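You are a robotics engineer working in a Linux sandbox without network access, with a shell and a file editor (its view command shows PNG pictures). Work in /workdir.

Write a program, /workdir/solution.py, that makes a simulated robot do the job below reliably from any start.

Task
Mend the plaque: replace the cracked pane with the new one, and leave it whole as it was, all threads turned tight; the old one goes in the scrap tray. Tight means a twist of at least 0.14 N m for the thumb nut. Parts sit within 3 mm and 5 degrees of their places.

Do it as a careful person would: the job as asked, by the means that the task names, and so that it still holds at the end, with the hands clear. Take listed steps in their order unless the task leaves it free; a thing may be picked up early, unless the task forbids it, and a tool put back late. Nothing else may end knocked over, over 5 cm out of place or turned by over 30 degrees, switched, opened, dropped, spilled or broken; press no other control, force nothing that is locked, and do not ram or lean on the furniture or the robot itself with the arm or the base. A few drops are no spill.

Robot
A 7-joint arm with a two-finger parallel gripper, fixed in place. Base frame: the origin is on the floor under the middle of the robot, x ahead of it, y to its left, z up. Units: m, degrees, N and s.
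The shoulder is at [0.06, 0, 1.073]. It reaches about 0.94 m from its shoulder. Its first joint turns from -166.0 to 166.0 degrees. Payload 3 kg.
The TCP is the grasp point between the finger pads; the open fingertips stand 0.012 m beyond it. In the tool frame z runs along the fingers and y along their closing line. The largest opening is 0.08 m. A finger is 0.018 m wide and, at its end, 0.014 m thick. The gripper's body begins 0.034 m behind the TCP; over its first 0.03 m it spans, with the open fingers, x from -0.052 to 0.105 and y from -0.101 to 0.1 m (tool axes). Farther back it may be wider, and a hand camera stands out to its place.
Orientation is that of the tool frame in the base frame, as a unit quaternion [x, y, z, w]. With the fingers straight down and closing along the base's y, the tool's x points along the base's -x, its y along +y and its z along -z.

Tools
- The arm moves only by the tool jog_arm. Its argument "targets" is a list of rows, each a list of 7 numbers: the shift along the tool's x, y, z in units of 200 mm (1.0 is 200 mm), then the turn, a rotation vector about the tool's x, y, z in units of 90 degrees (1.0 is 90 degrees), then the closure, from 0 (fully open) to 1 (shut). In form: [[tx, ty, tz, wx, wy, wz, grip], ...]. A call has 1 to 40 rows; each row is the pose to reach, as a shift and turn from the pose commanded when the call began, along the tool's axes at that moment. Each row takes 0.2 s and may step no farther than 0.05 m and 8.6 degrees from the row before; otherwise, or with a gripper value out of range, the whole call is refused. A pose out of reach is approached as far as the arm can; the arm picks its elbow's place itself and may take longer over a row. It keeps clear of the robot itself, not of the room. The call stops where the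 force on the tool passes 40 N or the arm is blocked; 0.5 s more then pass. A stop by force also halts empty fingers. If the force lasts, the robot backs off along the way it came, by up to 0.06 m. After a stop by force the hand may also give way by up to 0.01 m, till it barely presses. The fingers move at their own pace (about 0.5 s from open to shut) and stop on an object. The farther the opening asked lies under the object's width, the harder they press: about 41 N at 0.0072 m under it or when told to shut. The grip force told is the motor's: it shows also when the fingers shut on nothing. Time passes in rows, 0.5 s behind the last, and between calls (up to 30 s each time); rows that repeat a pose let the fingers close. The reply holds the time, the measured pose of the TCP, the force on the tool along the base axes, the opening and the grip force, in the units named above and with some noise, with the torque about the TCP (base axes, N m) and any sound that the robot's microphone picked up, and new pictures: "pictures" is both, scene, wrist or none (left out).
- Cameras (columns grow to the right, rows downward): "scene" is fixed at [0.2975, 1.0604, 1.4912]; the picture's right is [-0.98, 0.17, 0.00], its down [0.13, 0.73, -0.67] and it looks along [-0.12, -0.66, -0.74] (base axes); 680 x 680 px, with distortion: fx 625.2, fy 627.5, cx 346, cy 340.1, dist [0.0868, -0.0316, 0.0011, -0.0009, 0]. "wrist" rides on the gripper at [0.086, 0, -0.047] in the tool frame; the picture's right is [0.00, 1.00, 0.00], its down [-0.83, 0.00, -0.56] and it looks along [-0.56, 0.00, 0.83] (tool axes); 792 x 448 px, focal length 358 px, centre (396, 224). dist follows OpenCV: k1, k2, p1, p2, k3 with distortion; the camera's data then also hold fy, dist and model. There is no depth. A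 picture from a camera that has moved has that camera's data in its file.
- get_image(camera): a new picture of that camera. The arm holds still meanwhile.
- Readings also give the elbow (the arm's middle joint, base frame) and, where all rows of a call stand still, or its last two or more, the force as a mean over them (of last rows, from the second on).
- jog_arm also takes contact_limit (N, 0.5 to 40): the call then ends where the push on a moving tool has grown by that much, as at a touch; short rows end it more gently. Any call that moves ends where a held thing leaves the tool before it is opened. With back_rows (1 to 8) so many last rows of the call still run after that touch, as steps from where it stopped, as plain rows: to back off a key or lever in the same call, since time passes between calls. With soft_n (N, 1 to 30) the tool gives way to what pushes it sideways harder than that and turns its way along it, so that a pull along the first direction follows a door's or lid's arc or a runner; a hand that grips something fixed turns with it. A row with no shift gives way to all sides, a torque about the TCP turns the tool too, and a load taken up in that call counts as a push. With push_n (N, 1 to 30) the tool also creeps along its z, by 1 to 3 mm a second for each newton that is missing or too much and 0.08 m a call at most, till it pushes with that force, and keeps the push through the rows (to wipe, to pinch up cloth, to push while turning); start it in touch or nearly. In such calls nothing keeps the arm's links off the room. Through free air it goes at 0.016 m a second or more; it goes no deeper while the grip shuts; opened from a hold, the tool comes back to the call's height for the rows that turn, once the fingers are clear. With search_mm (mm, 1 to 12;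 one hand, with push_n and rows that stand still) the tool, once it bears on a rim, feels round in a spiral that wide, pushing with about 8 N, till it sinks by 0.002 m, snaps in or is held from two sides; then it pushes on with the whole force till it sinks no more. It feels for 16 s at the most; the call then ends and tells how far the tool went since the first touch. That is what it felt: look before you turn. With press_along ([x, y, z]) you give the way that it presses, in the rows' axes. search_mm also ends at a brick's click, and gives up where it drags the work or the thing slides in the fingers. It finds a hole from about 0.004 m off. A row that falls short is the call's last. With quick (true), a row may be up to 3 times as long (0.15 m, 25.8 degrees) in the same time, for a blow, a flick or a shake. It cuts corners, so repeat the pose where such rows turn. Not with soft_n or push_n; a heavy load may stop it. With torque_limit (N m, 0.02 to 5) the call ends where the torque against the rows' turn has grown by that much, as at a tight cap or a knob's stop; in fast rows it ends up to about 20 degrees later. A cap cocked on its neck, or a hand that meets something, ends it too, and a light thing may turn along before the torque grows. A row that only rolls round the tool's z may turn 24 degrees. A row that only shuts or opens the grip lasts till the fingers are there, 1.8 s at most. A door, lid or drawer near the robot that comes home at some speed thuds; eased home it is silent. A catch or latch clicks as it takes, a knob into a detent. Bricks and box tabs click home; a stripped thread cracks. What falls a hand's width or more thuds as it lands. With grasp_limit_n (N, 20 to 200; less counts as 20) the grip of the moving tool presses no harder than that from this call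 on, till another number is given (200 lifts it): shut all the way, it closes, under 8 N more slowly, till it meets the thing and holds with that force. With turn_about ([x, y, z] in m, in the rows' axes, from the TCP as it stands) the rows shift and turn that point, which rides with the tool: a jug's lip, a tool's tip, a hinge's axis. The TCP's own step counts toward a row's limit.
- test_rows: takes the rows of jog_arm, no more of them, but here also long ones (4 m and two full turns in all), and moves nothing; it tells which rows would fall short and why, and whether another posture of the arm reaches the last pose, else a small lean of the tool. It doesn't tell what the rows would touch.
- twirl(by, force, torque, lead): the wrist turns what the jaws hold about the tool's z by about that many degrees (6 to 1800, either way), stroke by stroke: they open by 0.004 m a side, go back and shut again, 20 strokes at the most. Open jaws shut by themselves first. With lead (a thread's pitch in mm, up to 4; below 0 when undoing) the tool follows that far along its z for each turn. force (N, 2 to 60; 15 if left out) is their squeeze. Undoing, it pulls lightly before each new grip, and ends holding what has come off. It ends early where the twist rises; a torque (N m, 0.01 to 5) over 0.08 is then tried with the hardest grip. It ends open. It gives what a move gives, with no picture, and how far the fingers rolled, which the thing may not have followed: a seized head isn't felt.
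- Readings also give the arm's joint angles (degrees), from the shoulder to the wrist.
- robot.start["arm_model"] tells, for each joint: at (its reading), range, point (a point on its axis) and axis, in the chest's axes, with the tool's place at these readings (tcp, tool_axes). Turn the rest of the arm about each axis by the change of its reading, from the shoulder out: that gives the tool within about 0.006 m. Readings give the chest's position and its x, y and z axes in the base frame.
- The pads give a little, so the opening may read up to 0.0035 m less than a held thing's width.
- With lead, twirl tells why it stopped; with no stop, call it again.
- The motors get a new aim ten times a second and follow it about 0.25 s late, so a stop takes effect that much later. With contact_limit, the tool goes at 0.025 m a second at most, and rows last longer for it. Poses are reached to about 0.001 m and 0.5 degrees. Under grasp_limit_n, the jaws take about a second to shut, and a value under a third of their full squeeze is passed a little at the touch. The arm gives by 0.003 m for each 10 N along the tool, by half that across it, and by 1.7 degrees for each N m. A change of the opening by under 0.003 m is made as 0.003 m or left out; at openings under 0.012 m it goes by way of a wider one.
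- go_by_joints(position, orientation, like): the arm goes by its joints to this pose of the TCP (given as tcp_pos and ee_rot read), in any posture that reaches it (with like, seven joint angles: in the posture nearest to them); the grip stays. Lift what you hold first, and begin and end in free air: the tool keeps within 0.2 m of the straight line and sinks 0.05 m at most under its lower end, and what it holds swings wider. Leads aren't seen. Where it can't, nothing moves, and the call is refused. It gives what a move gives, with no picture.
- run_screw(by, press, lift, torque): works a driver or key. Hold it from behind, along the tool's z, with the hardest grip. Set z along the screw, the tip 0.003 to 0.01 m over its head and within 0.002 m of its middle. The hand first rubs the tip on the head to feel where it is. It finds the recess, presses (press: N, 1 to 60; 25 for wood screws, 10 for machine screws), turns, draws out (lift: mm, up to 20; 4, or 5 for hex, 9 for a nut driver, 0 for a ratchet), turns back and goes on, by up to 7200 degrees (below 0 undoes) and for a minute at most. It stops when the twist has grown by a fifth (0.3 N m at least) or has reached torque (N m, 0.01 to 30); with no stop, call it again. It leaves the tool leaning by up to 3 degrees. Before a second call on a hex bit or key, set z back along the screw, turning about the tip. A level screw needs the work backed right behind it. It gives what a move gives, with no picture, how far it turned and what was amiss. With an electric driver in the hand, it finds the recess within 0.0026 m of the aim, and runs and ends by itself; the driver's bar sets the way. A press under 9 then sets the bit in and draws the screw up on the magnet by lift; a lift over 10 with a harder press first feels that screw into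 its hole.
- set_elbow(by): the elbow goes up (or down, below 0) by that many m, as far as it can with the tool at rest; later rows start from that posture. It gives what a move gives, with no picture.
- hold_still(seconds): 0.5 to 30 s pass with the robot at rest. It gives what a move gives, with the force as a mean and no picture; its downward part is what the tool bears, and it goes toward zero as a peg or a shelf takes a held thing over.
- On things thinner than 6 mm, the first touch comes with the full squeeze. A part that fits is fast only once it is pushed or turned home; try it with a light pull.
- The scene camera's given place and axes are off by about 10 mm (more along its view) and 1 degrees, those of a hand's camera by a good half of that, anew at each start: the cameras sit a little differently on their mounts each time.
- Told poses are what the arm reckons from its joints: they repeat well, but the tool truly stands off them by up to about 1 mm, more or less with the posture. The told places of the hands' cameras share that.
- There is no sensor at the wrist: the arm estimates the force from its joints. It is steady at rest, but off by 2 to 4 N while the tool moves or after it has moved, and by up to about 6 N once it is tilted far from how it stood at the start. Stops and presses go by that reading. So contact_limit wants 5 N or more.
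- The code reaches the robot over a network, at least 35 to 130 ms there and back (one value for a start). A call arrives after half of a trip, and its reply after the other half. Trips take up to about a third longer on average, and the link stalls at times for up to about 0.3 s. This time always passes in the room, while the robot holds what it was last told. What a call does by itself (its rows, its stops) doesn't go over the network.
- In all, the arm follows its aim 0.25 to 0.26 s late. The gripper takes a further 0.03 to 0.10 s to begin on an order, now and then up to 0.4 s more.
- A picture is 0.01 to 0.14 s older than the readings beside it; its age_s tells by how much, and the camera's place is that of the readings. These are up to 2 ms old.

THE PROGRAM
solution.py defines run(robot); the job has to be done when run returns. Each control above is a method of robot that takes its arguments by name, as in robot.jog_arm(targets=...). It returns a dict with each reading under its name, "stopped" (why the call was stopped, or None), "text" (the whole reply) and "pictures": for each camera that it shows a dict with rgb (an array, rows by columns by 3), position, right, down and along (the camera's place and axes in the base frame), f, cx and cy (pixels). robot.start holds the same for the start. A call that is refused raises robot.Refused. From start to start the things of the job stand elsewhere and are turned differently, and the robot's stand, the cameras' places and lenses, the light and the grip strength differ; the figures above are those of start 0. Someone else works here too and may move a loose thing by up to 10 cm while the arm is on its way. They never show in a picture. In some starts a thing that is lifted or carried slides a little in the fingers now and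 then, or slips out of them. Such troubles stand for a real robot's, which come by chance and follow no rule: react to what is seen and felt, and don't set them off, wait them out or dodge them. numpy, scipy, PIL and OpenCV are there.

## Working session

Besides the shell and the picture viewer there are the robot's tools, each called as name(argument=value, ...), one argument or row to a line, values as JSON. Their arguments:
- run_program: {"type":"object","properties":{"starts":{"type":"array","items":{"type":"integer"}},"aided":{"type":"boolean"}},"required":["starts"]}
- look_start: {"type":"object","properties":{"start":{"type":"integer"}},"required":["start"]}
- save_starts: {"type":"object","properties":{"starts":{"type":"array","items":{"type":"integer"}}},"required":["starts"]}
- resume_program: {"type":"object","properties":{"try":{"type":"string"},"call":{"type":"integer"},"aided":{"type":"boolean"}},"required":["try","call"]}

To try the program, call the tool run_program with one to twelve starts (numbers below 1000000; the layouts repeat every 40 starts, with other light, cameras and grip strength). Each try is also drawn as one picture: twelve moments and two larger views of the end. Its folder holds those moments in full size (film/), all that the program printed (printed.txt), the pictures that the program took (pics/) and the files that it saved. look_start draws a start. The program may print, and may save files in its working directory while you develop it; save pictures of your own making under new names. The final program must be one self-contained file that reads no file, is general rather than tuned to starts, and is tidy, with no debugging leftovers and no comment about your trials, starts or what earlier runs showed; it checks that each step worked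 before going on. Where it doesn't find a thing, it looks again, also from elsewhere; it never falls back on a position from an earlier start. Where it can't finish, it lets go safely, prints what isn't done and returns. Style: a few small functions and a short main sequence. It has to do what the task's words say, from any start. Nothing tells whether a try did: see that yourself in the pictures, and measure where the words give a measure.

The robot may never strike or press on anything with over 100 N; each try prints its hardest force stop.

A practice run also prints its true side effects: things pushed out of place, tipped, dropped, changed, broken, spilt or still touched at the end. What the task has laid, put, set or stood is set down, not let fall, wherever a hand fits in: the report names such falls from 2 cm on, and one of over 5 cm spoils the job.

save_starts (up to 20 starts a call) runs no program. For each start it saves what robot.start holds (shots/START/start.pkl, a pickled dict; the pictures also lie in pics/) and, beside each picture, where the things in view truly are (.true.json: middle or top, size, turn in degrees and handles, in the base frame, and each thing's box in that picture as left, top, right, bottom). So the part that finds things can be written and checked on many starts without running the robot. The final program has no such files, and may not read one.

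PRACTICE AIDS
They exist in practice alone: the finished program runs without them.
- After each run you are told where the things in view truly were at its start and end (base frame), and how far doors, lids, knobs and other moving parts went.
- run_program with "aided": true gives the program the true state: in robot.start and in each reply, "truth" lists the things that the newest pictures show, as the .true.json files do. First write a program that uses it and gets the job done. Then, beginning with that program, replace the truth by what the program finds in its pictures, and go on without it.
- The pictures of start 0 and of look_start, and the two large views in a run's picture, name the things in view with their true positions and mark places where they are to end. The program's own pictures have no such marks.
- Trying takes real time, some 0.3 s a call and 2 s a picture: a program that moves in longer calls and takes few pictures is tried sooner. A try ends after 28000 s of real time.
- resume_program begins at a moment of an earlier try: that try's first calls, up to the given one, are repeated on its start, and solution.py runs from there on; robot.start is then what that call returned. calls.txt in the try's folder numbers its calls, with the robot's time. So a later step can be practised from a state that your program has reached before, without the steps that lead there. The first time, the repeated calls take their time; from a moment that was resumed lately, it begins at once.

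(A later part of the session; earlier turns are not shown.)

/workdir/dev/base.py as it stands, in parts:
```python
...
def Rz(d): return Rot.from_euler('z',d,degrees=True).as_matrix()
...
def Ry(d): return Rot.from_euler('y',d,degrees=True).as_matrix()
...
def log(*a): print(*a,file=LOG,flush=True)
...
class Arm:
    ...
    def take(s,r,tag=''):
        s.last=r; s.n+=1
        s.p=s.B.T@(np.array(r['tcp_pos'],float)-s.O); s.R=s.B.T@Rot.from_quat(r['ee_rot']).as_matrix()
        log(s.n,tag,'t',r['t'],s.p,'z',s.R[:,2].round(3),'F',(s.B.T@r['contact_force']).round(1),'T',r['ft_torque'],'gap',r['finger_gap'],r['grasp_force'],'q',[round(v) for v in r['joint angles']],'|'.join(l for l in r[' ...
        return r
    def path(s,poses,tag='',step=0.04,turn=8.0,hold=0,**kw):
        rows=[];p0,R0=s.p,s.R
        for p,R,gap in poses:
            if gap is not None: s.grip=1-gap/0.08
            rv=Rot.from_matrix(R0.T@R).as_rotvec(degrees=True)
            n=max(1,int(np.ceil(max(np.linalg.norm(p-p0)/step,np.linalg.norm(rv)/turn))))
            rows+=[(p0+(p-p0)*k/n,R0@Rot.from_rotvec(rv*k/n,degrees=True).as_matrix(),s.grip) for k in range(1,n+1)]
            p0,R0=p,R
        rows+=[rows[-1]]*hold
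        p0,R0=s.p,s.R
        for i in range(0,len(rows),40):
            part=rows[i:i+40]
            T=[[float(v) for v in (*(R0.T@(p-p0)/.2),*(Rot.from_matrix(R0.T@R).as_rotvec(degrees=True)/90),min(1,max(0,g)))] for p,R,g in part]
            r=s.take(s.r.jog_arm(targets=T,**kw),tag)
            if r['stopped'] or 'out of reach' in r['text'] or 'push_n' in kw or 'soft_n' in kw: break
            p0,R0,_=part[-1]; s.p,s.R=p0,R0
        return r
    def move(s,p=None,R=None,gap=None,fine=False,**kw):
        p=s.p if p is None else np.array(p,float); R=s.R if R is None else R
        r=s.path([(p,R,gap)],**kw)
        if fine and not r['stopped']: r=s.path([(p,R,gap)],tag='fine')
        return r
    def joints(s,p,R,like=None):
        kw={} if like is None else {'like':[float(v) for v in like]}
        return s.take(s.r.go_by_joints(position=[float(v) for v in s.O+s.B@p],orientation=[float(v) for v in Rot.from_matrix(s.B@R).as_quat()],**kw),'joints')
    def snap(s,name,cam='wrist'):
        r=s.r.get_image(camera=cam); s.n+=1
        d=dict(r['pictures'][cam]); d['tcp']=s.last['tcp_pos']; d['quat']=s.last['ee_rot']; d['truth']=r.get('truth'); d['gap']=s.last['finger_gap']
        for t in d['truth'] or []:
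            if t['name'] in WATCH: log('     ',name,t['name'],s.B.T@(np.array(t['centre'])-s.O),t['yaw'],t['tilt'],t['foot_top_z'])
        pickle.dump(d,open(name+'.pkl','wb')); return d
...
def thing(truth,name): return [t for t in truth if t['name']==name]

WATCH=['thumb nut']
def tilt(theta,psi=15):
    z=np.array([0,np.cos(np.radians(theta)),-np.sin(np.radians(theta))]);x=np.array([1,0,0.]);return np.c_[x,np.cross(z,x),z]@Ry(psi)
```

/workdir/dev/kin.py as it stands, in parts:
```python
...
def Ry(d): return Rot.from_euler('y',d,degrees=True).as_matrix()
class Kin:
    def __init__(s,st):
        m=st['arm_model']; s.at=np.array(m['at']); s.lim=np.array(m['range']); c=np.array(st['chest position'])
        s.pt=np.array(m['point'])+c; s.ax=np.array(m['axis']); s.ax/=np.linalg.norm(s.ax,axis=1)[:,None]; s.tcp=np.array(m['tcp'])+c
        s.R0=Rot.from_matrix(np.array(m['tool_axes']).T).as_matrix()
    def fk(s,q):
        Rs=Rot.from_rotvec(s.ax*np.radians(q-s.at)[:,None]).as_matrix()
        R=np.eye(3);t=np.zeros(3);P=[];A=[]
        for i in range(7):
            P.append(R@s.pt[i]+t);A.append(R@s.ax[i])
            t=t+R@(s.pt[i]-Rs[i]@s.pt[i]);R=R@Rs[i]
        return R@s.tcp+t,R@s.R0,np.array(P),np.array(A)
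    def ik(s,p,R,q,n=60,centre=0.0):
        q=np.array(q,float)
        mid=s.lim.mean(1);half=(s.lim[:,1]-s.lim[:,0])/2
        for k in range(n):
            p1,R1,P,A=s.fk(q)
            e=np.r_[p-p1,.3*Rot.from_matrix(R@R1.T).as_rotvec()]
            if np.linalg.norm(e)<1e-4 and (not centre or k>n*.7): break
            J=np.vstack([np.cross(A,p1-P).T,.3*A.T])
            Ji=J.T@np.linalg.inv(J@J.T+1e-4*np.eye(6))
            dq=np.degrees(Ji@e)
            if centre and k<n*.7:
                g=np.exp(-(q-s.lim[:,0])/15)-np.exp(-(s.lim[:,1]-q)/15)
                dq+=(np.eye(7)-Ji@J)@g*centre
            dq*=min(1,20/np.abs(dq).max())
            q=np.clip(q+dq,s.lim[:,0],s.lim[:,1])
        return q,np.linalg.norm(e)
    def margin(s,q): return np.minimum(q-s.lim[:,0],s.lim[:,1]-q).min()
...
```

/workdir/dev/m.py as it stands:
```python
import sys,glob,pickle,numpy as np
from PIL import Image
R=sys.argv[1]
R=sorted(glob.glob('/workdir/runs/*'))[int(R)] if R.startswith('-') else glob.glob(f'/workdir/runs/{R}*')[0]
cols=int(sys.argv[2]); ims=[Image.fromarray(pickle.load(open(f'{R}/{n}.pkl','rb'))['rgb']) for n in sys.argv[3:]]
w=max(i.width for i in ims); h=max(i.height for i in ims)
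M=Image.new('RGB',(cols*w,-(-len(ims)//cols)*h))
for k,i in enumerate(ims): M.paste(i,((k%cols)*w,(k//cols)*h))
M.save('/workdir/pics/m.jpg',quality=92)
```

View /workdir/pics/m.jpg

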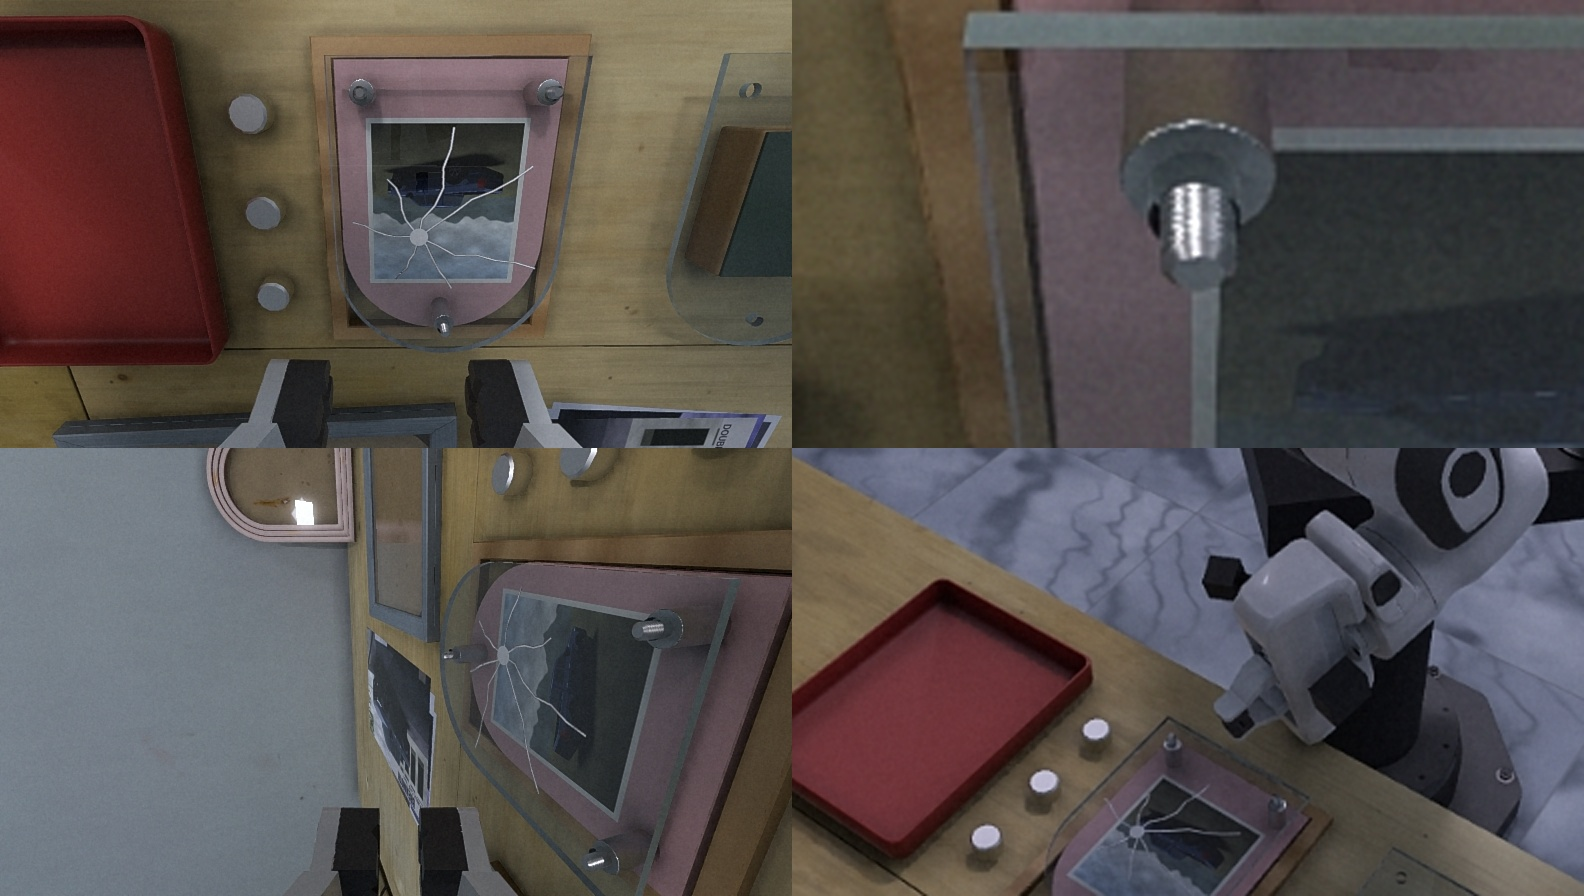

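```bash
cd /workdir; cat >> dev/base.py <<'E'
def frame(robot):
    t=thing(robot.start['truth'],'cracked pane')[0]
    B=Rz(t['yaw']); return B@((B.T@(np.array(t['centre'])*[1,1,0])).round(2)),B
def under(C,theta,gap,d=.011,psi=15,lift=0):
    """tool pose with the point C on the lower pad, d from the tip"""
    R=tilt(theta,psi); n=np.array([0,np.sin(np.radians(theta)),np.cos(np.radians(theta))])
    return np.array(C)+n*(gap/2+lift)+R[:,2]*(d-.012),R
def hinge(piv,L,alpha):
    return np.array(piv)+L*np.array([0,-np.cos(np.radians(alpha)),np.sin(np.radians(alpha))])
def stroke(a,p,R,deg,dz,back=True,**kw):
    n=int(np.ceil(abs(deg)/23.9)); p2=p+[0,0,dz]; R2=R@Rz(deg)
    P=[(p,R,.017)]+[(p,R@Rz(deg*k/n),None) for k in range(1,n+1)]+[(p,R2,None)]
    if back: P+=[(p,R2,.028),(p2,R2,None)]+[(p2,R@Rz(deg*k/n),None) for k in range(n-1,-1,-1)]
    return a.path(P,turn=24,tag='stroke',**kw)
E
cat > dev/e2.py <<'E'
def run(robot):
    a=Arm(robot,*frame(robot))
    for n,park in (((0,.0695),(.115,.06)),((.048,-.0705),(.115,-.06)),((-.048,-.0705),(.115,0))):
        R=Rz(65)@D
        w=a.O+a.B@[*n,0]-[.06,0,0]; az=np.degrees(np.arctan2(w[1],w[0])); r=np.linalg.norm(w)
        a.joints(np.array([n[0],min(n[1],0),.85]),R,[az,30,0,110,0,40,85])
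        ax=a.B.T@np.cross(w/r,[0,0,1])
        for lean in np.arange(0,6,.5):
            Rl=Rot.from_rotvec(ax*lean,degrees=True).as_matrix()@R
            t=robot.test_rows(targets=[[*map(float,a.R.T@([*n,.7725]-a.p)/.2),*map(float,Rot.from_matrix(a.R.T@Rl).as_rotvec(degrees=True)/90),0.5]]); a.n+=1
            log(r,lean,t)
            if 'short' not in t['text'] or 'no row' in t['text']: break
        if r<.795: Rl=R
        R=Rl
        a.move([*n,.79],R,gap=.036)
        p=np.array([*n,.7725])
        a.move(p,R,step=.01)
        for k in range(7):
            stroke(a,p,R,-270,.00075); p=p+[0,0,.00075]
        WATCH.append('arched plaque'); a.snap('x'); WATCH.pop()
        for k in range(3):
            r=a.take(robot.twirl(by=-1800,force=20,lead=-1.0,torque=1.0),'twirl')
            if r['grasp_force']>3: break
        a.grip=1
        a.path([(a.p+[0,0,.02],a.R,0),(np.array([*park,.805]),Rz(-90)@D,0),(np.array([*park,.742]),Rz(-90)@D,0)],grasp_limit_n=200)
        a.move([*park,.73],step=.002,contact_limit=6)
        a.move(gap=.036)
        a.move([*park,.85])
    WATCH[:]=['cracked pane','arched plaque']
    piv=[0,.076,.754];L=.1635;g=.036
    p,R=under(hinge(piv,L,0),52,g,lift=-.003)
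    a.joints(p+[0,-.02,.09],R,[az+10,25,0,140,-105,35,40])
    a.move(p+[0,-.02,0],R,gap=g,step=.02)
    a.move(p,R,step=.01); a.snap('a')
    a.path([(*under(hinge(piv,L,al),52,g),g) for al in np.arange(0,13.1,1)]); a.snap('b')
    a.path([(*under(hinge(piv,L,13.5),th,g),g) for th in np.linspace(52,19,9)]); a.snap('c'); a.snap('cs','scene')
    a.move(gap=0,hold=2); a.snap('d'); a.snap('ds','scene')
E
cat dev/base.py dev/e2.py > solution.py
```

```text
(no output)
```

run_program(
  starts=[14,5],
  aided=true,
)

```text
start 14: the program ran to its end; ended at 393 s after 71 calls; force stops 2, the hardest at 57 N; side effects: rg board was pushed out of place; rg cracked is still touched; picture: runs/006_start14/film.png
truly, at the start (base frame, m): new pane middle [0.297, 0.778, 0.752], turned -45.0 degrees; thumb nut middle [0.355, 0.621, 0.765], turned -45.0 degrees; thumb nut middle [0.423, 0.553, 0.765], turned -45.0 degrees; thumb nut middle [0.487, 0.685, 0.765], turned -45.0 degrees; cracked pane middle [0.438, 0.636, 0.756], turned -45.0 degrees; scrap top [0.608, 0.467, 0.724], turned -45.0 degrees; arched plaque middle [0.438, 0.636, 0.742], turned -45.0 degrees
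truly, at the end (base frame, m): new pane middle [0.297, 0.778, 0.752], turned -45.0 degrees; thumb nut middle [0.494, 0.528, 0.727], turned 110.0 degrees; thumb nut middle [0.498, 0.567, 0.727], turned -34.0 degrees; thumb nut middle [0.485, 0.702, 0.77], turned -29.0 degrees; cracked pane middle [0.452, 0.641, 0.781], turned -29.0 degrees; scrap top [0.608, 0.467, 0.724], turned -45.0 degrees; arched plaque middle [0.449, 0.639, 0.768], turned -29.0 degrees; scrap tray middle [0.608, 0.467, 0.733], turned -45.0 degrees; large picture frame middle [0.746, 0.746, 0.727], turned 138.0 degrees; grey frame glass middle [0.746, 0.746, 0.727], turned 138.0 degrees; spotted backing board middle [0.746, 0.746, 0.724], turned 138.0 degrees; silver pickup picture middle [0.524, 0.982, 0.72], its own corners [[0.364, 0.975, 0.72], [0.489, 0.826, 0.72], [0.684, 0.989, 0.72], [0.559, 1.139, 0.72]], 100% lying open; purple brochure page middle [0.547, 0.988, 0.72], its own corners [[0.507, 0.816, 0.72], [0.721, 1.012, 0.72], [0.586, 1.16, 0.72], [0.372, 0.964, 0.721]], 100% lying open

start 5: the program ran to its end; ended at 551 s after 69 calls; force stops 2, the hardest at 49 N; side effects: rg nut on the floor; rg cracked is still touched; picture: runs/006_start5/film.png
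truly, at the start (base frame, m): new pane middle [0.66, 0.24, 0.752], turned -90.0 degrees; thumb nut middle [0.59, 0.088, 0.765], turned -90.0 degrees; thumb nut middle [0.59, -0.008, 0.765], turned -90.0 degrees; thumb nut middle [0.729, 0.04, 0.765], turned -90.0 degrees; cracked pane middle [0.66, 0.04, 0.756], turned -90.0 degrees; scrap top [0.669, -0.212, 0.724], turned -85.0 degrees; scrap tray middle [0.669, -0.212, 0.733], turned -85.0 degrees; arched plaque middle [0.66, 0.04, 0.742], turned -90.0 degrees
truly, at the end (base frame, m): new pane middle [0.66, 0.24, 0.752], turned -90.0 degrees; thumb nut middle [0.58, -0.091, 0.727], turned 32.0 degrees; thumb nut middle [0.755, -0.095, 0.727], turned -110.0 degrees; cracked pane middle [0.664, 0.041, 0.781], turned -90.0 degrees; scrap top [0.669, -0.212, 0.724], turned -85.0 degrees; arched plaque middle [0.661, 0.04, 0.742], turned -90.0 degrees; scrap tray middle [0.669, -0.212, 0.733], turned -85.0 degrees; large picture frame middle [0.955, -0.1, 0.727], turned 93.0 degrees; grey frame glass middle [0.955, -0.1, 0.727], turned 93.0 degrees; spotted backing board middle [0.955, -0.1, 0.724], turned 93.0 degrees; silver pickup picture middle [0.965, 0.224, 0.72], its own corners [[0.846, 0.332, 0.72], [0.829, 0.138, 0.72], [1.084, 0.116, 0.72], [1.101, 0.31, 0.72]], 100% lying open; purple brochure page middle [0.985, 0.212, 0.72], its own corners [[0.836, 0.118, 0.72], [1.125, 0.106, 0.72], [1.134, 0.306, 0.72], [0.845, 0.318, 0.721]], 100% lying open
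```

```bash
cd /workdir; R=$(ls -d runs/*start14 | tail -1); sed 's/ T \[[^]]*\]//' $R/log.txt | cut -c1-330 | awk 'NR<32 || NR>75'
```

```text
0 start t 0.0 [-0.0986 -0.3375  0.9798] z [ 0.001 -0.001 -1.   ] F [-0.1 -0.  -0.1] gap 0.0801 0.0 q [77, -6, 4, 140, 1, 46, 81] 
1 joints t 3.2 [0.0007 0.0008 0.8505] z [ 0.    -0.002 -1.   ] F [-0.1  2.8 -0.4] gap 0.0801 0.1 q [18, 81, 77, 72, -77, 80, -23] 
0.8079382618273658 0.0 {'stopped': None, 'text': 'would fall short: row 1 (row 1: the arm is stretched; short by 0.01 m and 0.0 degrees; no clear posture reaches the last pose from here; it does with the tool turned by [10.0, -28.0, 0.0] degrees about the base axes)', 'would fall short': 'row 1 (row 1: the arm is stretched; shor
0.8079382618273658 0.5 {'stopped': None, 'text': 'would fall short: row 1 (row 1: the arm is stretched; short by 0.007 m and 0.0 degrees; no clear posture reaches the last pose from here; it does with the tool turned by [10.0, -28.0, 0.0] degrees about the base axes)', 'would fall short': 'row 1 (row 1: the arm is stretched; sho
0.8079382618273658 1.0 {'stopped': None, 'text': 'every row is in reach', 'every row is in reach': '', 'truth': [{'name': 'new pane', 'centre': [0.297, 0.778, 0.752], 'size': [0.13, 0.175, 0.004], 'yaw': -45.0, 'tilt': 0, 'foot_top_z': [0.75, 0.754]}, {'name': 'thumb nut', 'centre': [0.355, 0.621, 0.765], 'size': [0.022, 0.022, 
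5  t 5.0 [-0.0005  0.0665  0.7893] z [-0.005  0.017 -1.   ] F [1.1 1.8 1.3] gap 0.0363 0.0 q [43, 92, 72, 26, -75, 79, -42] 
6  t 5.8 [-0.0003  0.0667  0.7894] z [-0.003  0.02  -1.   ] F [0.8 1.8 1.3] gap 0.0363 0.0 q [43, 92, 72, 26, -75, 79, -42] out of reach, approached as far as the arm can: row 1 (row 1: the arm is stretched; short by 0.009 m and 0.0 degrees)
7 stroke t 6.6 [-0.0002  0.0667  0.784 ] z [-0.006  0.021 -1.   ] F [-0.   1.3  4.8] gap 0.0171 0.0 q [44, 92, 70, 24, -73, 79, -42] out of reach, approached as far as the arm can: row 1 (row 1: the arm is stretched; short by 0.009 m and 0.0 degrees)
8 stroke t 7.4 [-0.0003  0.0666  0.7838] z [-0.004  0.024 -1.   ] F [-0.3  0.8  8.7] gap 0.0171 0.1 q [46, 92, 67, 22, -70, 78, -44] out of reach, approached as far as the arm can: row 1 (row 1: the arm is stretched; short by 0.009 m and 0.0 degrees)
9 stroke t 8.1 [-0.0002  0.0667  0.7837] z [-0.004  0.022 -1.   ] F [ 0.8 -0.8 12.7] gap 0.0171 0.1 q [45, 92, 67, 23, -70, 78, -43] out of reach, approached as far as the arm can: row 1 (row 1: the arm is stretched; short by 0.008 m and 0.0 degrees)
10 stroke t 8.9 [-0.0002  0.0667  0.7837] z [-0.004  0.024 -1.   ] F [-0.6 -1.8 15.4] gap 0.0171 0.1 q [44, 92, 67, 25, -70, 78, -42] out of reach, approached as far as the arm can: row 1 (row 1: the arm is stretched; short by 0.008 m and 0.0 degrees)
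11 stroke t 9.6 [-0.0002  0.0668  0.7837] z [-0.004  0.024 -1.   ] F [-0.7 -2.7 16.1] gap 0.0171 0.1 q [44, 92, 67, 25, -70, 78, -42] out of reach, approached as far as the arm can: row 1 (row 1: the arm is stretched; short by 0.008 m and 0.0 degrees)
12 stroke t 10.4 [-0.0002  0.0668  0.7836] z [-0.005  0.026 -1.   ] F [-0.7 -3.8 18. ] gap 0.0171 0.1 q [44, 92, 67, 25, -70, 78, -42] out of reach, approached as far as the arm can: row 1 (row 1: the arm is stretched; short by 0.007 m and 0.0 degrees)
13 stroke t 11.3 [-0.0001  0.0669  0.7836] z [-0.005  0.026 -1.   ] F [-0.6 -3.3 17.7] gap 0.0171 0.0 q [44, 92, 67, 25, -70, 78, -42] out of reach, approached as far as the arm can: row 1 (row 1: the arm is stretched; short by 0.007 m and 0.0 degrees)
      x thumb nut [-0.0481 -0.0699  0.765 ] -45.0 0 [0.758, 0.773]
      x thumb nut [ 0.0481 -0.0699  0.765 ] -45.0 0 [0.758, 0.773]
      x thumb nut [-0.      0.0687  0.765 ] -45.0 0 [0.758, 0.773]
      x arched plaque [-0.      0.0008  0.742 ] -45.0 0 [0.72, 0.765]
15 twirl t 14.0 [-0.0003  0.0621  0.7843] z [-0.003  0.016 -1.   ] F [ 1.3  1.8 -1. ] gap 0.0 0.0 q [39, 89, 67, 35, -71, 77, -38] mean force: [2.26, -0.08, 0.19]|fingers rolled: 0.0|strokes: 0|stopped: the jaws are shut, and hold nothing
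16 twirl t 16.0 [-0.0002  0.0622  0.7843] z [-0.003  0.016 -1.   ] F [ 1.5  1.5 -1.2] gap 0.0 0.1 q [39, 89, 67, 35, -71, 77, -38] mean force: [2.21, 0.07, -1.3]|fingers rolled: 0.0|strokes: 0|stopped: the jaws are shut, and hold nothing
17 twirl t 18.1 [-0.0002  0.0622  0.7843] z [-0.003  0.016 -1.   ] F [ 1.7  1.7 -1.4] gap 0.0 0.1 q [39, 89, 67, 35, -71, 77, -38] mean force: [2.23, 0.05, -1.3]|fingers rolled: 0.0|strokes: 0|stopped: the jaws are shut, and hold nothing
18  t 23.2 [0.1155 0.061  0.7426] z [-0.001  0.002 -1.   ] F [0.8 1.7 0.5] gap 0.0 0.0 q [26, 86, 58, 47, -64, 70, 112] 
19  t 25.2 [0.1151 0.061  0.7316] z [-0.001  0.002 -1.   ] F [1.9 1.8 2.8] gap 0.0 0.0 q [28, 86, 53, 46, -60, 68, 111] 
20  t 26.2 [0.1157 0.0611 0.7313] z [-0.001  0.002 -1.   ] F [2.3 3.5 2.4] gap 0.0357 0.0 q [28, 86, 53, 45, -60, 68, 111] mean force: [3.47, 0.62, 2.34]
21  t 27.3 [0.1153 0.0605 0.8498] z [-0.001  0.002 -1.   ] F [ 1.1  0.5 -0.1] gap 0.036 0.1 q [23, 73, 55, 55, -55, 73, 113] 
22 joints t 31.1 [ 0.0479 -0.0701  0.8502] z [ 0.003 -0.004 -1.   ] F [-1.3  0.6  0.2] gap 0.036 0.0 q [1, 76, 77, 96, -77, 76, -16] 
0.6608893203774173 0.0 {'stopped': None, 'text': 'every row is in reach', 'every row is in reach': '', 'truth': [{'name': 'new pane', 'centre': [0.297, 0.778, 0.752], 'size': [0.13, 0.175, 0.004], 'yaw': -45.0, 'tilt': 0, 'foot_top_z': [0.75, 0.754]}, {'name': 'thumb nut', 'centre': [0.356, 0.622, 0.765], 'size': [0.022, 0.022, 
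24  t 32.1 [ 0.0474 -0.0708  0.7897] z [-0.003  0.008 -1.   ] F [ 0.6  1.8 -0.4] gap 0.036 0.1 q [2, 80, 73, 95, -81, 72, -16] 
25  t 33.1 [ 0.0477 -0.0713  0.7715] z [-0.003  0.008 -1.   ] F [ 0.6 -0.4  0.7] gap 0.036 0.1 q [3, 81, 71, 94, -82, 70, -16] 
26 stroke t 36.1 [ 0.0474 -0.0708  0.7725] z [-0.004  0.007 -1.   ] F [-2.5  5.4  0. ] gap 0.0213 24.9 q [1, 88, 76, 94, -89, 76, -209] out of reach, approached as far as the arm can: row 10 (row 10: joint 7 at its end (1 is at the shoulder); short by 0.0 m and 9.0 degrees)
27 stroke t 36.9 [ 0.0474 -0.0708  0.7725] z [-0.004  0.007 -1.   ] F [-2.3  5.2 -0.1] gap 0.0213 25.0 q [1, 88, 76, 94, -89, 76, -209] out of reach, approached as far as the arm can: row 1 (row 1: joint 7 at its end (1 is at the shoulder); short by 0.0 m and 24.0 degrees)
      b cracked pane [0.0071 0.0093 0.773 ] -29.0 12 [0.749, 0.798]
      b arched plaque [0.0056 0.0065 0.76  ] -29.0 12 [0.715, 0.805]
66  t 391.0 [-0.0006 -0.0774  0.8093] z [ 0.256  0.915 -0.313] F [ 0.7  1.6 -0.3] gap 0.0366 1.1 q [63, 40, 6, 114, -133, 55, 63] stops so far: 2, the hardest at 57 N
      c cracked pane [0.0064 0.01   0.774 ] -29.0 13 [0.748, 0.799]
      c arched plaque [0.0056 0.0065 0.76  ] -30.0 13 [0.715, 0.805]
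      cs cracked pane [0.0064 0.01   0.774 ] -29.0 13 [0.748, 0.799]
      cs arched plaque [0.0056 0.0065 0.76  ] -30.0 13 [0.715, 0.805]
69  t 392.5 [-0.0003 -0.0774  0.8089] z [ 0.255  0.915 -0.312] F [0.4 0.9 1.6] gap 0.0036 31.7 q [63, 40, 6, 114, -133, 55, 63] mean force: [1.05, 0.32, 1.3]|stops so far: 2, the hardest at 57 N
      d cracked pane [0.0064 0.0129 0.781 ] -29.0 18 [0.747, 0.814]
      d arched plaque [0.0056 0.0093 0.768 ] -29.0 18 [0.715, 0.82]
      ds cracked pane [0.0064 0.0129 0.781 ] -29.0 18 [0.747, 0.814]
      ds arched plaque [0.0056 0.0093 0.768 ] -29.0 18 [0.715, 0.82]
```

```bash
cd /workdir; R=$(ls -d runs/*start5 | tail -1); sed 's/ T \[[^]]*\]//' $R/log.txt | cut -c1-230 | tail -19; python3 dev/m.py 006_start5 2 a b c ds
```

```text
57  t 535.3 [ 0.0442 -0.0308  0.8062] z [ 0.003  0.012 -1.   ] F [-1.4 -2.5 -0.2] gap 0.0359 0.0 q [-71, 85, 80, 116, -91, 79, -209] out of reach, approached as far as the arm can: row 1 (row 1: joint 7 at its end (1 is at the sho
58 joints t 537.5 [ 0.0157 -0.062   0.7795] z [ 0.282  0.085 -0.956] F [-3.5 -3.1  3.4] gap 0.0359 0.1 q [-61, 67, 69, 123, -94, 72, -176] stops so far: 2, the hardest at 49 N|stopped: the force on the tool passed its limit at 40 
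59  t 542.1 [ 0.     -0.0955  0.7636] z [ 0.256  0.594 -0.762] F [-1.3 -0.6 -0.6] gap 0.0359 0.1 q [-74, 78, 67, 142, -144, 73, -2] heard: thud|stops so far: 2, the hardest at 49 N
60  t 543.2 [-0.0004 -0.0762  0.7633] z [ 0.254  0.593 -0.764] F [-1.7 -4.1  1.1] gap 0.0359 0.1 q [-72, 79, 67, 138, -143, 72, -3] stops so far: 2, the hardest at 49 N
      a cracked pane [-0.001  0.     0.756] -90.0 0 [0.754, 0.758]
      a arched plaque [ 0.    -0.     0.742] -90.0 0 [0.72, 0.764]
62  t 546.6 [ 0.0002 -0.0697  0.802 ] z [ 0.254  0.593 -0.764] F [-0.7 -2.9 -3.1] gap 0.0362 0.5 q [-74, 78, 72, 140, -138, 73, -6] stops so far: 2, the hardest at 49 N
      b cracked pane [-0.001  0.003  0.771] -90.0 12 [0.751, 0.792]
      b arched plaque [0.    0.001 0.742] -90.0 0 [0.72, 0.764]
64  t 549.1 [ 0.0004 -0.0772  0.8098] z [ 0.259  0.914 -0.313] F [-0.2 -1.9 -2.7] gap 0.0362 0.1 q [-51, 46, 52, 146, -164, 78, 49] stops so far: 2, the hardest at 49 N
      c cracked pane [-0.001  0.003  0.773] -90.0 13 [0.751, 0.796]
      c arched plaque [0.    0.001 0.742] -90.0 0 [0.72, 0.764]
      cs cracked pane [-0.001  0.003  0.773] -90.0 13 [0.751, 0.796]
      cs arched plaque [0.    0.001 0.742] -90.0 0 [0.72, 0.764]
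67  t 550.5 [ 0.0002 -0.0774  0.8095] z [ 0.261  0.913 -0.314] F [-0.1 -1.4 -2.6] gap 0.0035 44.1 q [-51, 46, 52, 146, -164, 78, 49] mean force: [-1.51, 0.16, -2.72]|stops so far: 2, the hardest at 49 N
      d cracked pane [-0.001  0.004  0.781] -90.0 19 [0.75, 0.811]
      d arched plaque [0.    0.001 0.742] -90.0 0 [0.72, 0.764]
      ds cracked pane [-0.001  0.004  0.781] -90.0 19 [0.75, 0.811]
      ds arched plaque [0.    0.001 0.742] -90.0 0 [0.72, 0.764]
```

View /workdir/pics/m.jpg

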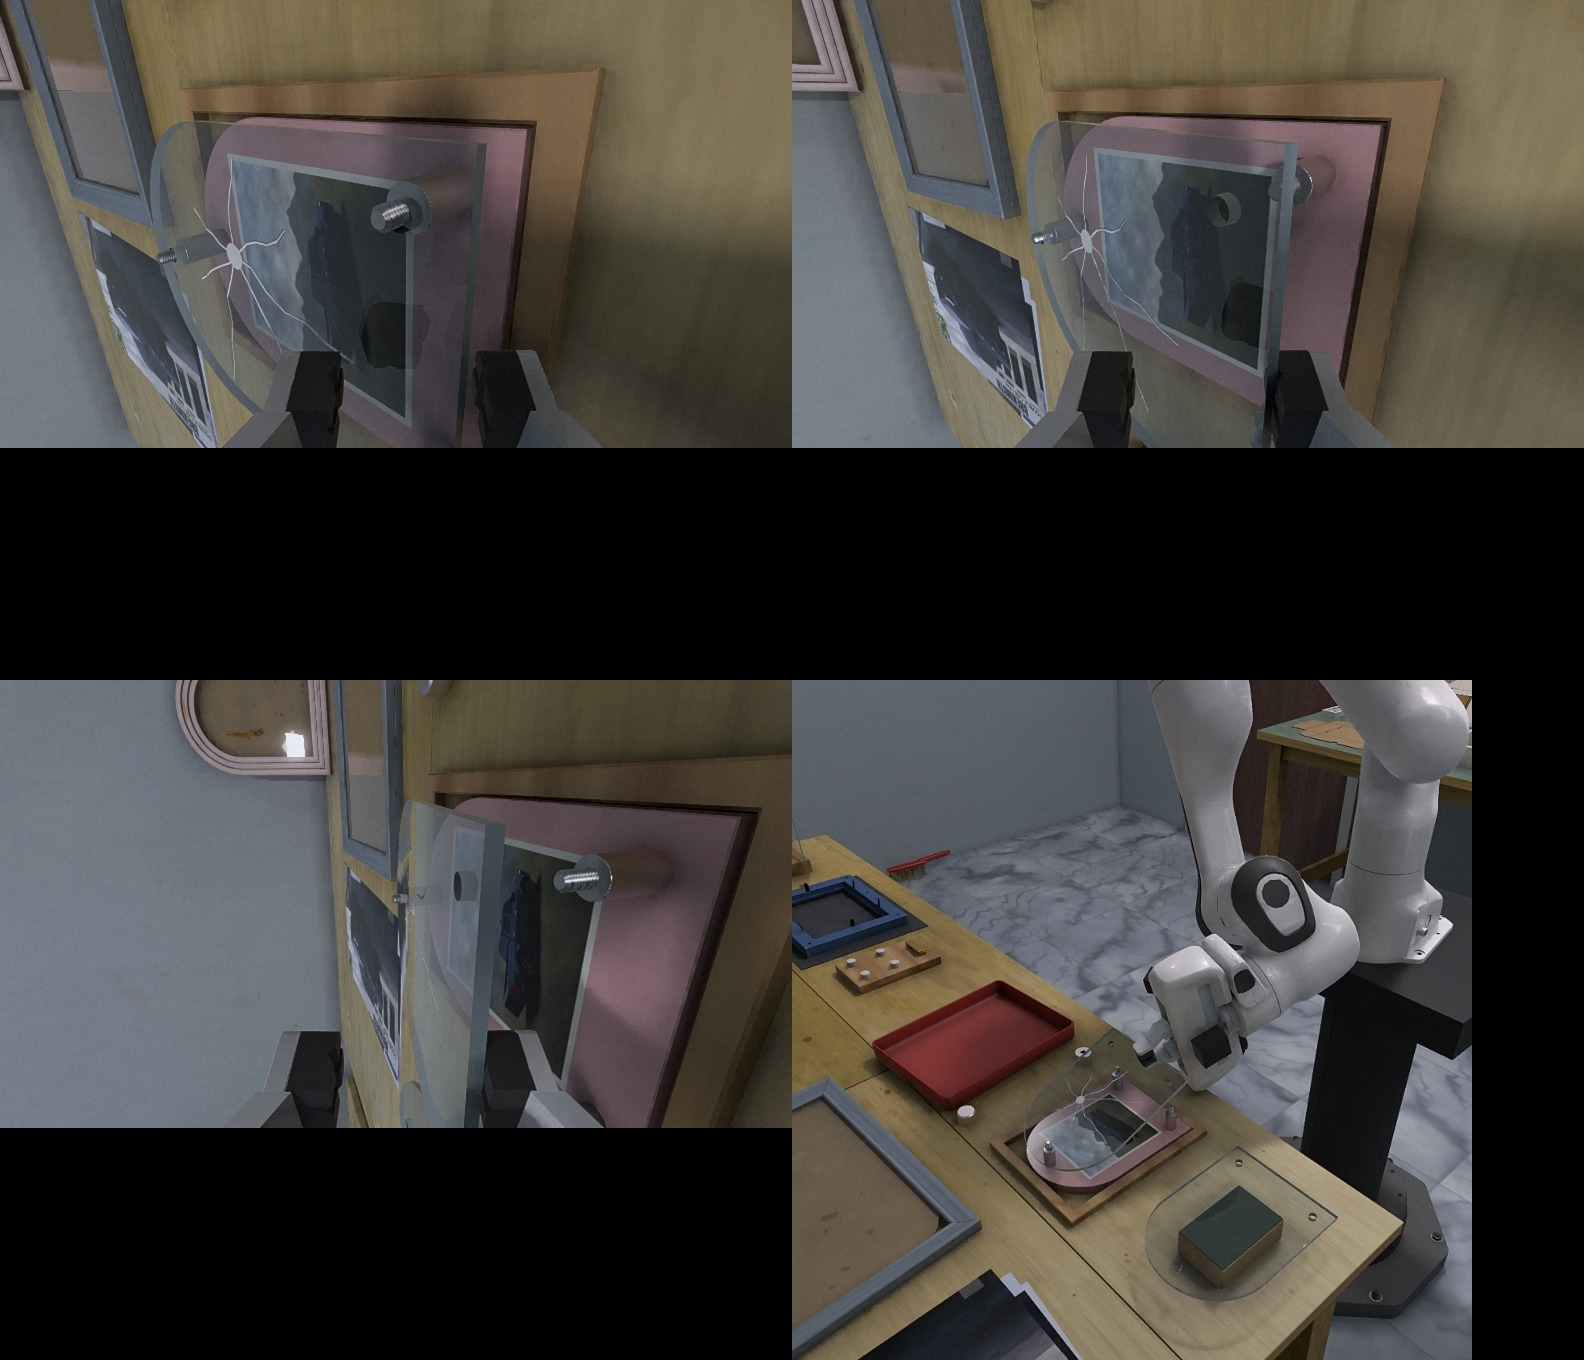

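```bash
cd /workdir; python3 - <<'E'
k=open('dev/kin.py').read()
k=k[k.index('class Kin'):k.index('def tilt')]
s=open('dev/base.py').read()
s=s.replace("if r['stopped'] or 'out of reach' in r['text'] or","if 'out of reach' in r['text'] or (r['stopped'] and not ('contact_limit' in kw or 'torque_limit' in kw or 'push_n' in kw)): raise RuntimeError(r['text'][-300:])\n            if r['stopped'] or")
s+=k+'''
def upright(a,p,q7):
    """tool down over p (leaning out if needed) with joint 7 at q7; posture"""
    K=a.K; w=a.O+a.B@p; d=w-K.pt[0]; r=np.hypot(*d[:2]); az=np.degrees(np.arctan2(d[1],d[0]))
    for lean in np.arange(0,30,.25):
        l=np.radians(lean)
        if np.hypot(r-.207*np.sin(l)-.088*np.cos(l),d[2]+.207*np.cos(l)-.088*np.sin(l))<.713: break
    R=Rz(az)@Ry(-lean)@Rz(-90)@D
    q,e=K.ik(w,R,[az,35,0,100,0,45,0])
    R=R@Rz(q7-q[6]); q[6]=q7
    log('upright',r,lean,q,e)
    return a.B.T@R,q
def strokes(a,p,R,total,**kw):
    sg=np.sign(total); done=0
    while done<abs(total):
        q7=a.last['joint angles'][6]
        room=(119-q7 if sg>0 else q7+209)-25
        deg=sg*min(270,room//30*30,abs(total)-done)
        back=np.round((-45-sg*125-q7)/30)*30
        n=int(np.ceil(abs(deg)/23.9)); m=int(np.ceil(abs(deg-back)/23.9)); p2=p-[0,0,deg/360e3]; done+=abs(deg)
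        P=[(p,R,.017)]+[(p+(p2-p)*k/n,R@Rz(deg*k/n),None) for k in range(1,n+1)]+[(p2,R@Rz(deg),None),(p2,R@Rz(deg),.028)]
        P+=[(p2,R@Rz(deg+(back-deg)*k/m),None) for k in range(1,m+1)]
        try: a.path(P,turn=24,tag=f'stroke{deg}',**kw)
        except a.r.Refused as e:
            log('refused',e); a.n+=1
            a.path([(p,R_,g) for _,R_,g in P]+[P[-1]],turn=24,tag=f'stroke{deg}',**kw)
        p=p2;R=R@Rz(back)
    return p,R
'''
open('dev/base.py','w').write(s)
E
cat > dev/e2.py <<'E'
def run(robot):
    a=Arm(robot,*frame(robot)); a.K=Kin(robot.start)
    for n,park in (((0,.0695),(.115,.06)),((.048,-.0705),(.115,-.06)),((-.048,-.0705),(.115,0))):
        p=np.array([*n,.7725])
        R,q=upright(a,p,80)
        a.joints(p+[0,0,.06],R,q)
        a.move([*n,.79],R,gap=.036)
        a.move(p,R,step=.01)
        strokes(a,p,R,-2100)
        WATCH.append('arched plaque'); a.snap('x'); WATCH.pop()
        for k in range(3):
            r=a.take(robot.twirl(by=-1800,force=20,lead=-1.0,torque=1.0),'twirl')
            if r['grasp_force']>3: break
        a.grip=1
        a.path([(a.p+[0,0,.01],a.R,0),(np.array([*park,.795]),Rz(90)@D,0),(np.array([*park,.742]),Rz(90)@D,0)],grasp_limit_n=200)
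        a.move([*park,.73],step=.002,contact_limit=6)
        a.move(gap=.036)
        a.move([*park,.85])
    WATCH[:]=['cracked pane','arched plaque']
    piv=[0,.076,.754];L=.1635;g=.036
    p,R=under(hinge(piv,L,0),52,g,lift=-.003)
    a.joints(p+[0,-.02,.09],R,[q[0]+10,25,0,140,-105,35,40])
    a.move(p+[0,-.02,0],R,gap=g,step=.02)
    a.move(p,R,step=.01)
    a.path([(*under(hinge(piv,L,al),52,g),g) for al in np.arange(0,13.1,1)])
    a.path([(*under(hinge(piv,L,13.5),th,g),g) for th in np.linspace(52,19,9)])
    a.move(gap=0,hold=2); a.snap('d')
E
cat dev/base.py dev/e2.py > solution.py
```

```text
(no output)
```

run_program(
  starts=[14,5],
  aided=true,
)

```text
start 14: the program ran to its end; ended at 248 s after 61 calls; force stops 0; side effects: rg cracked is still touched; picture: runs/007_start14/film.png
truly, at the start (base frame, m): new pane middle [0.297, 0.778, 0.752], turned -45.0 degrees; thumb nut middle [0.355, 0.621, 0.765], turned -45.0 degrees; thumb nut middle [0.423, 0.553, 0.765], turned -45.0 degrees; thumb nut middle [0.487, 0.685, 0.765], turned -45.0 degrees; cracked pane middle [0.438, 0.636, 0.756], turned -45.0 degrees; scrap top [0.608, 0.467, 0.724], turned -45.0 degrees; arched plaque middle [0.438, 0.636, 0.742], turned -45.0 degrees
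truly, at the end (base frame, m): new pane middle [0.297, 0.778, 0.752], turned -45.0 degrees; thumb nut middle [0.521, 0.556, 0.727], turned 47.0 degrees; thumb nut middle [0.478, 0.513, 0.727], turned 52.0 degrees; thumb nut middle [0.563, 0.599, 0.727], turned 58.0 degrees; cracked pane middle [0.442, 0.639, 0.781], turned -44.0 degrees; scrap top [0.608, 0.467, 0.724], turned -45.0 degrees; arched plaque middle [0.439, 0.637, 0.742], turned -44.0 degrees; scrap tray middle [0.608, 0.467, 0.733], turned -45.0 degrees; large picture frame middle [0.746, 0.746, 0.727], turned 138.0 degrees; grey frame glass middle [0.746, 0.746, 0.727], turned 138.0 degrees; spotted backing board middle [0.746, 0.746, 0.724], turned 138.0 degrees; silver pickup picture middle [0.524, 0.982, 0.72], its own corners [[0.364, 0.975, 0.72], [0.489, 0.826, 0.72], [0.684, 0.989, 0.72], [0.559, 1.139, 0.72]], 100% lying open; purple brochure page middle [0.547, 0.988, 0.72], its own corners [[0.507, 0.816, 0.72], [0.721, 1.012, 0.72], [0.586, 1.16, 0.72], [0.372, 0.964, 0.721]], 100% lying open

start 5: the program ran to its end; ended at 245 s after 61 calls; force stops 0; side effects: rg cracked is still touched; picture: runs/007_start5/film.png
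truly, at the start (base frame, m): new pane middle [0.66, 0.24, 0.752], turned -90.0 degrees; thumb nut middle [0.59, 0.088, 0.765], turned -90.0 degrees; thumb nut middle [0.59, -0.008, 0.765], turned -90.0 degrees; thumb nut middle [0.729, 0.04, 0.765], turned -90.0 degrees; cracked pane middle [0.66, 0.04, 0.756], turned -90.0 degrees; scrap top [0.669, -0.212, 0.724], turned -85.0 degrees; scrap tray middle [0.669, -0.212, 0.733], turned -85.0 degrees; arched plaque middle [0.66, 0.04, 0.742], turned -90.0 degrees
truly, at the end (base frame, m): new pane middle [0.66, 0.24, 0.752], turned -90.0 degrees; thumb nut middle [0.66, -0.078, 0.727], turned 3.0 degrees; thumb nut middle [0.6, -0.077, 0.727], turned 20.0 degrees; thumb nut middle [0.721, -0.077, 0.727], turned 20.0 degrees; cracked pane middle [0.665, 0.039, 0.781], turned -90.0 degrees; scrap top [0.669, -0.212, 0.724], turned -85.0 degrees; arched plaque middle [0.661, 0.04, 0.742], turned -90.0 degrees; scrap tray middle [0.669, -0.212, 0.733], turned -85.0 degrees; large picture frame middle [0.955, -0.1, 0.727], turned 93.0 degrees; grey frame glass middle [0.955, -0.1, 0.727], turned 93.0 degrees; spotted backing board middle [0.955, -0.1, 0.724], turned 93.0 degrees; silver pickup picture middle [0.965, 0.224, 0.72], its own corners [[0.846, 0.332, 0.72], [0.829, 0.138, 0.72], [1.084, 0.116, 0.72], [1.101, 0.31, 0.72]], 100% lying open; purple brochure page middle [0.985, 0.212, 0.72], its own corners [[0.836, 0.118, 0.72], [1.125, 0.106, 0.72], [1.134, 0.306, 0.72], [0.845, 0.318, 0.721]], 100% lying open
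```

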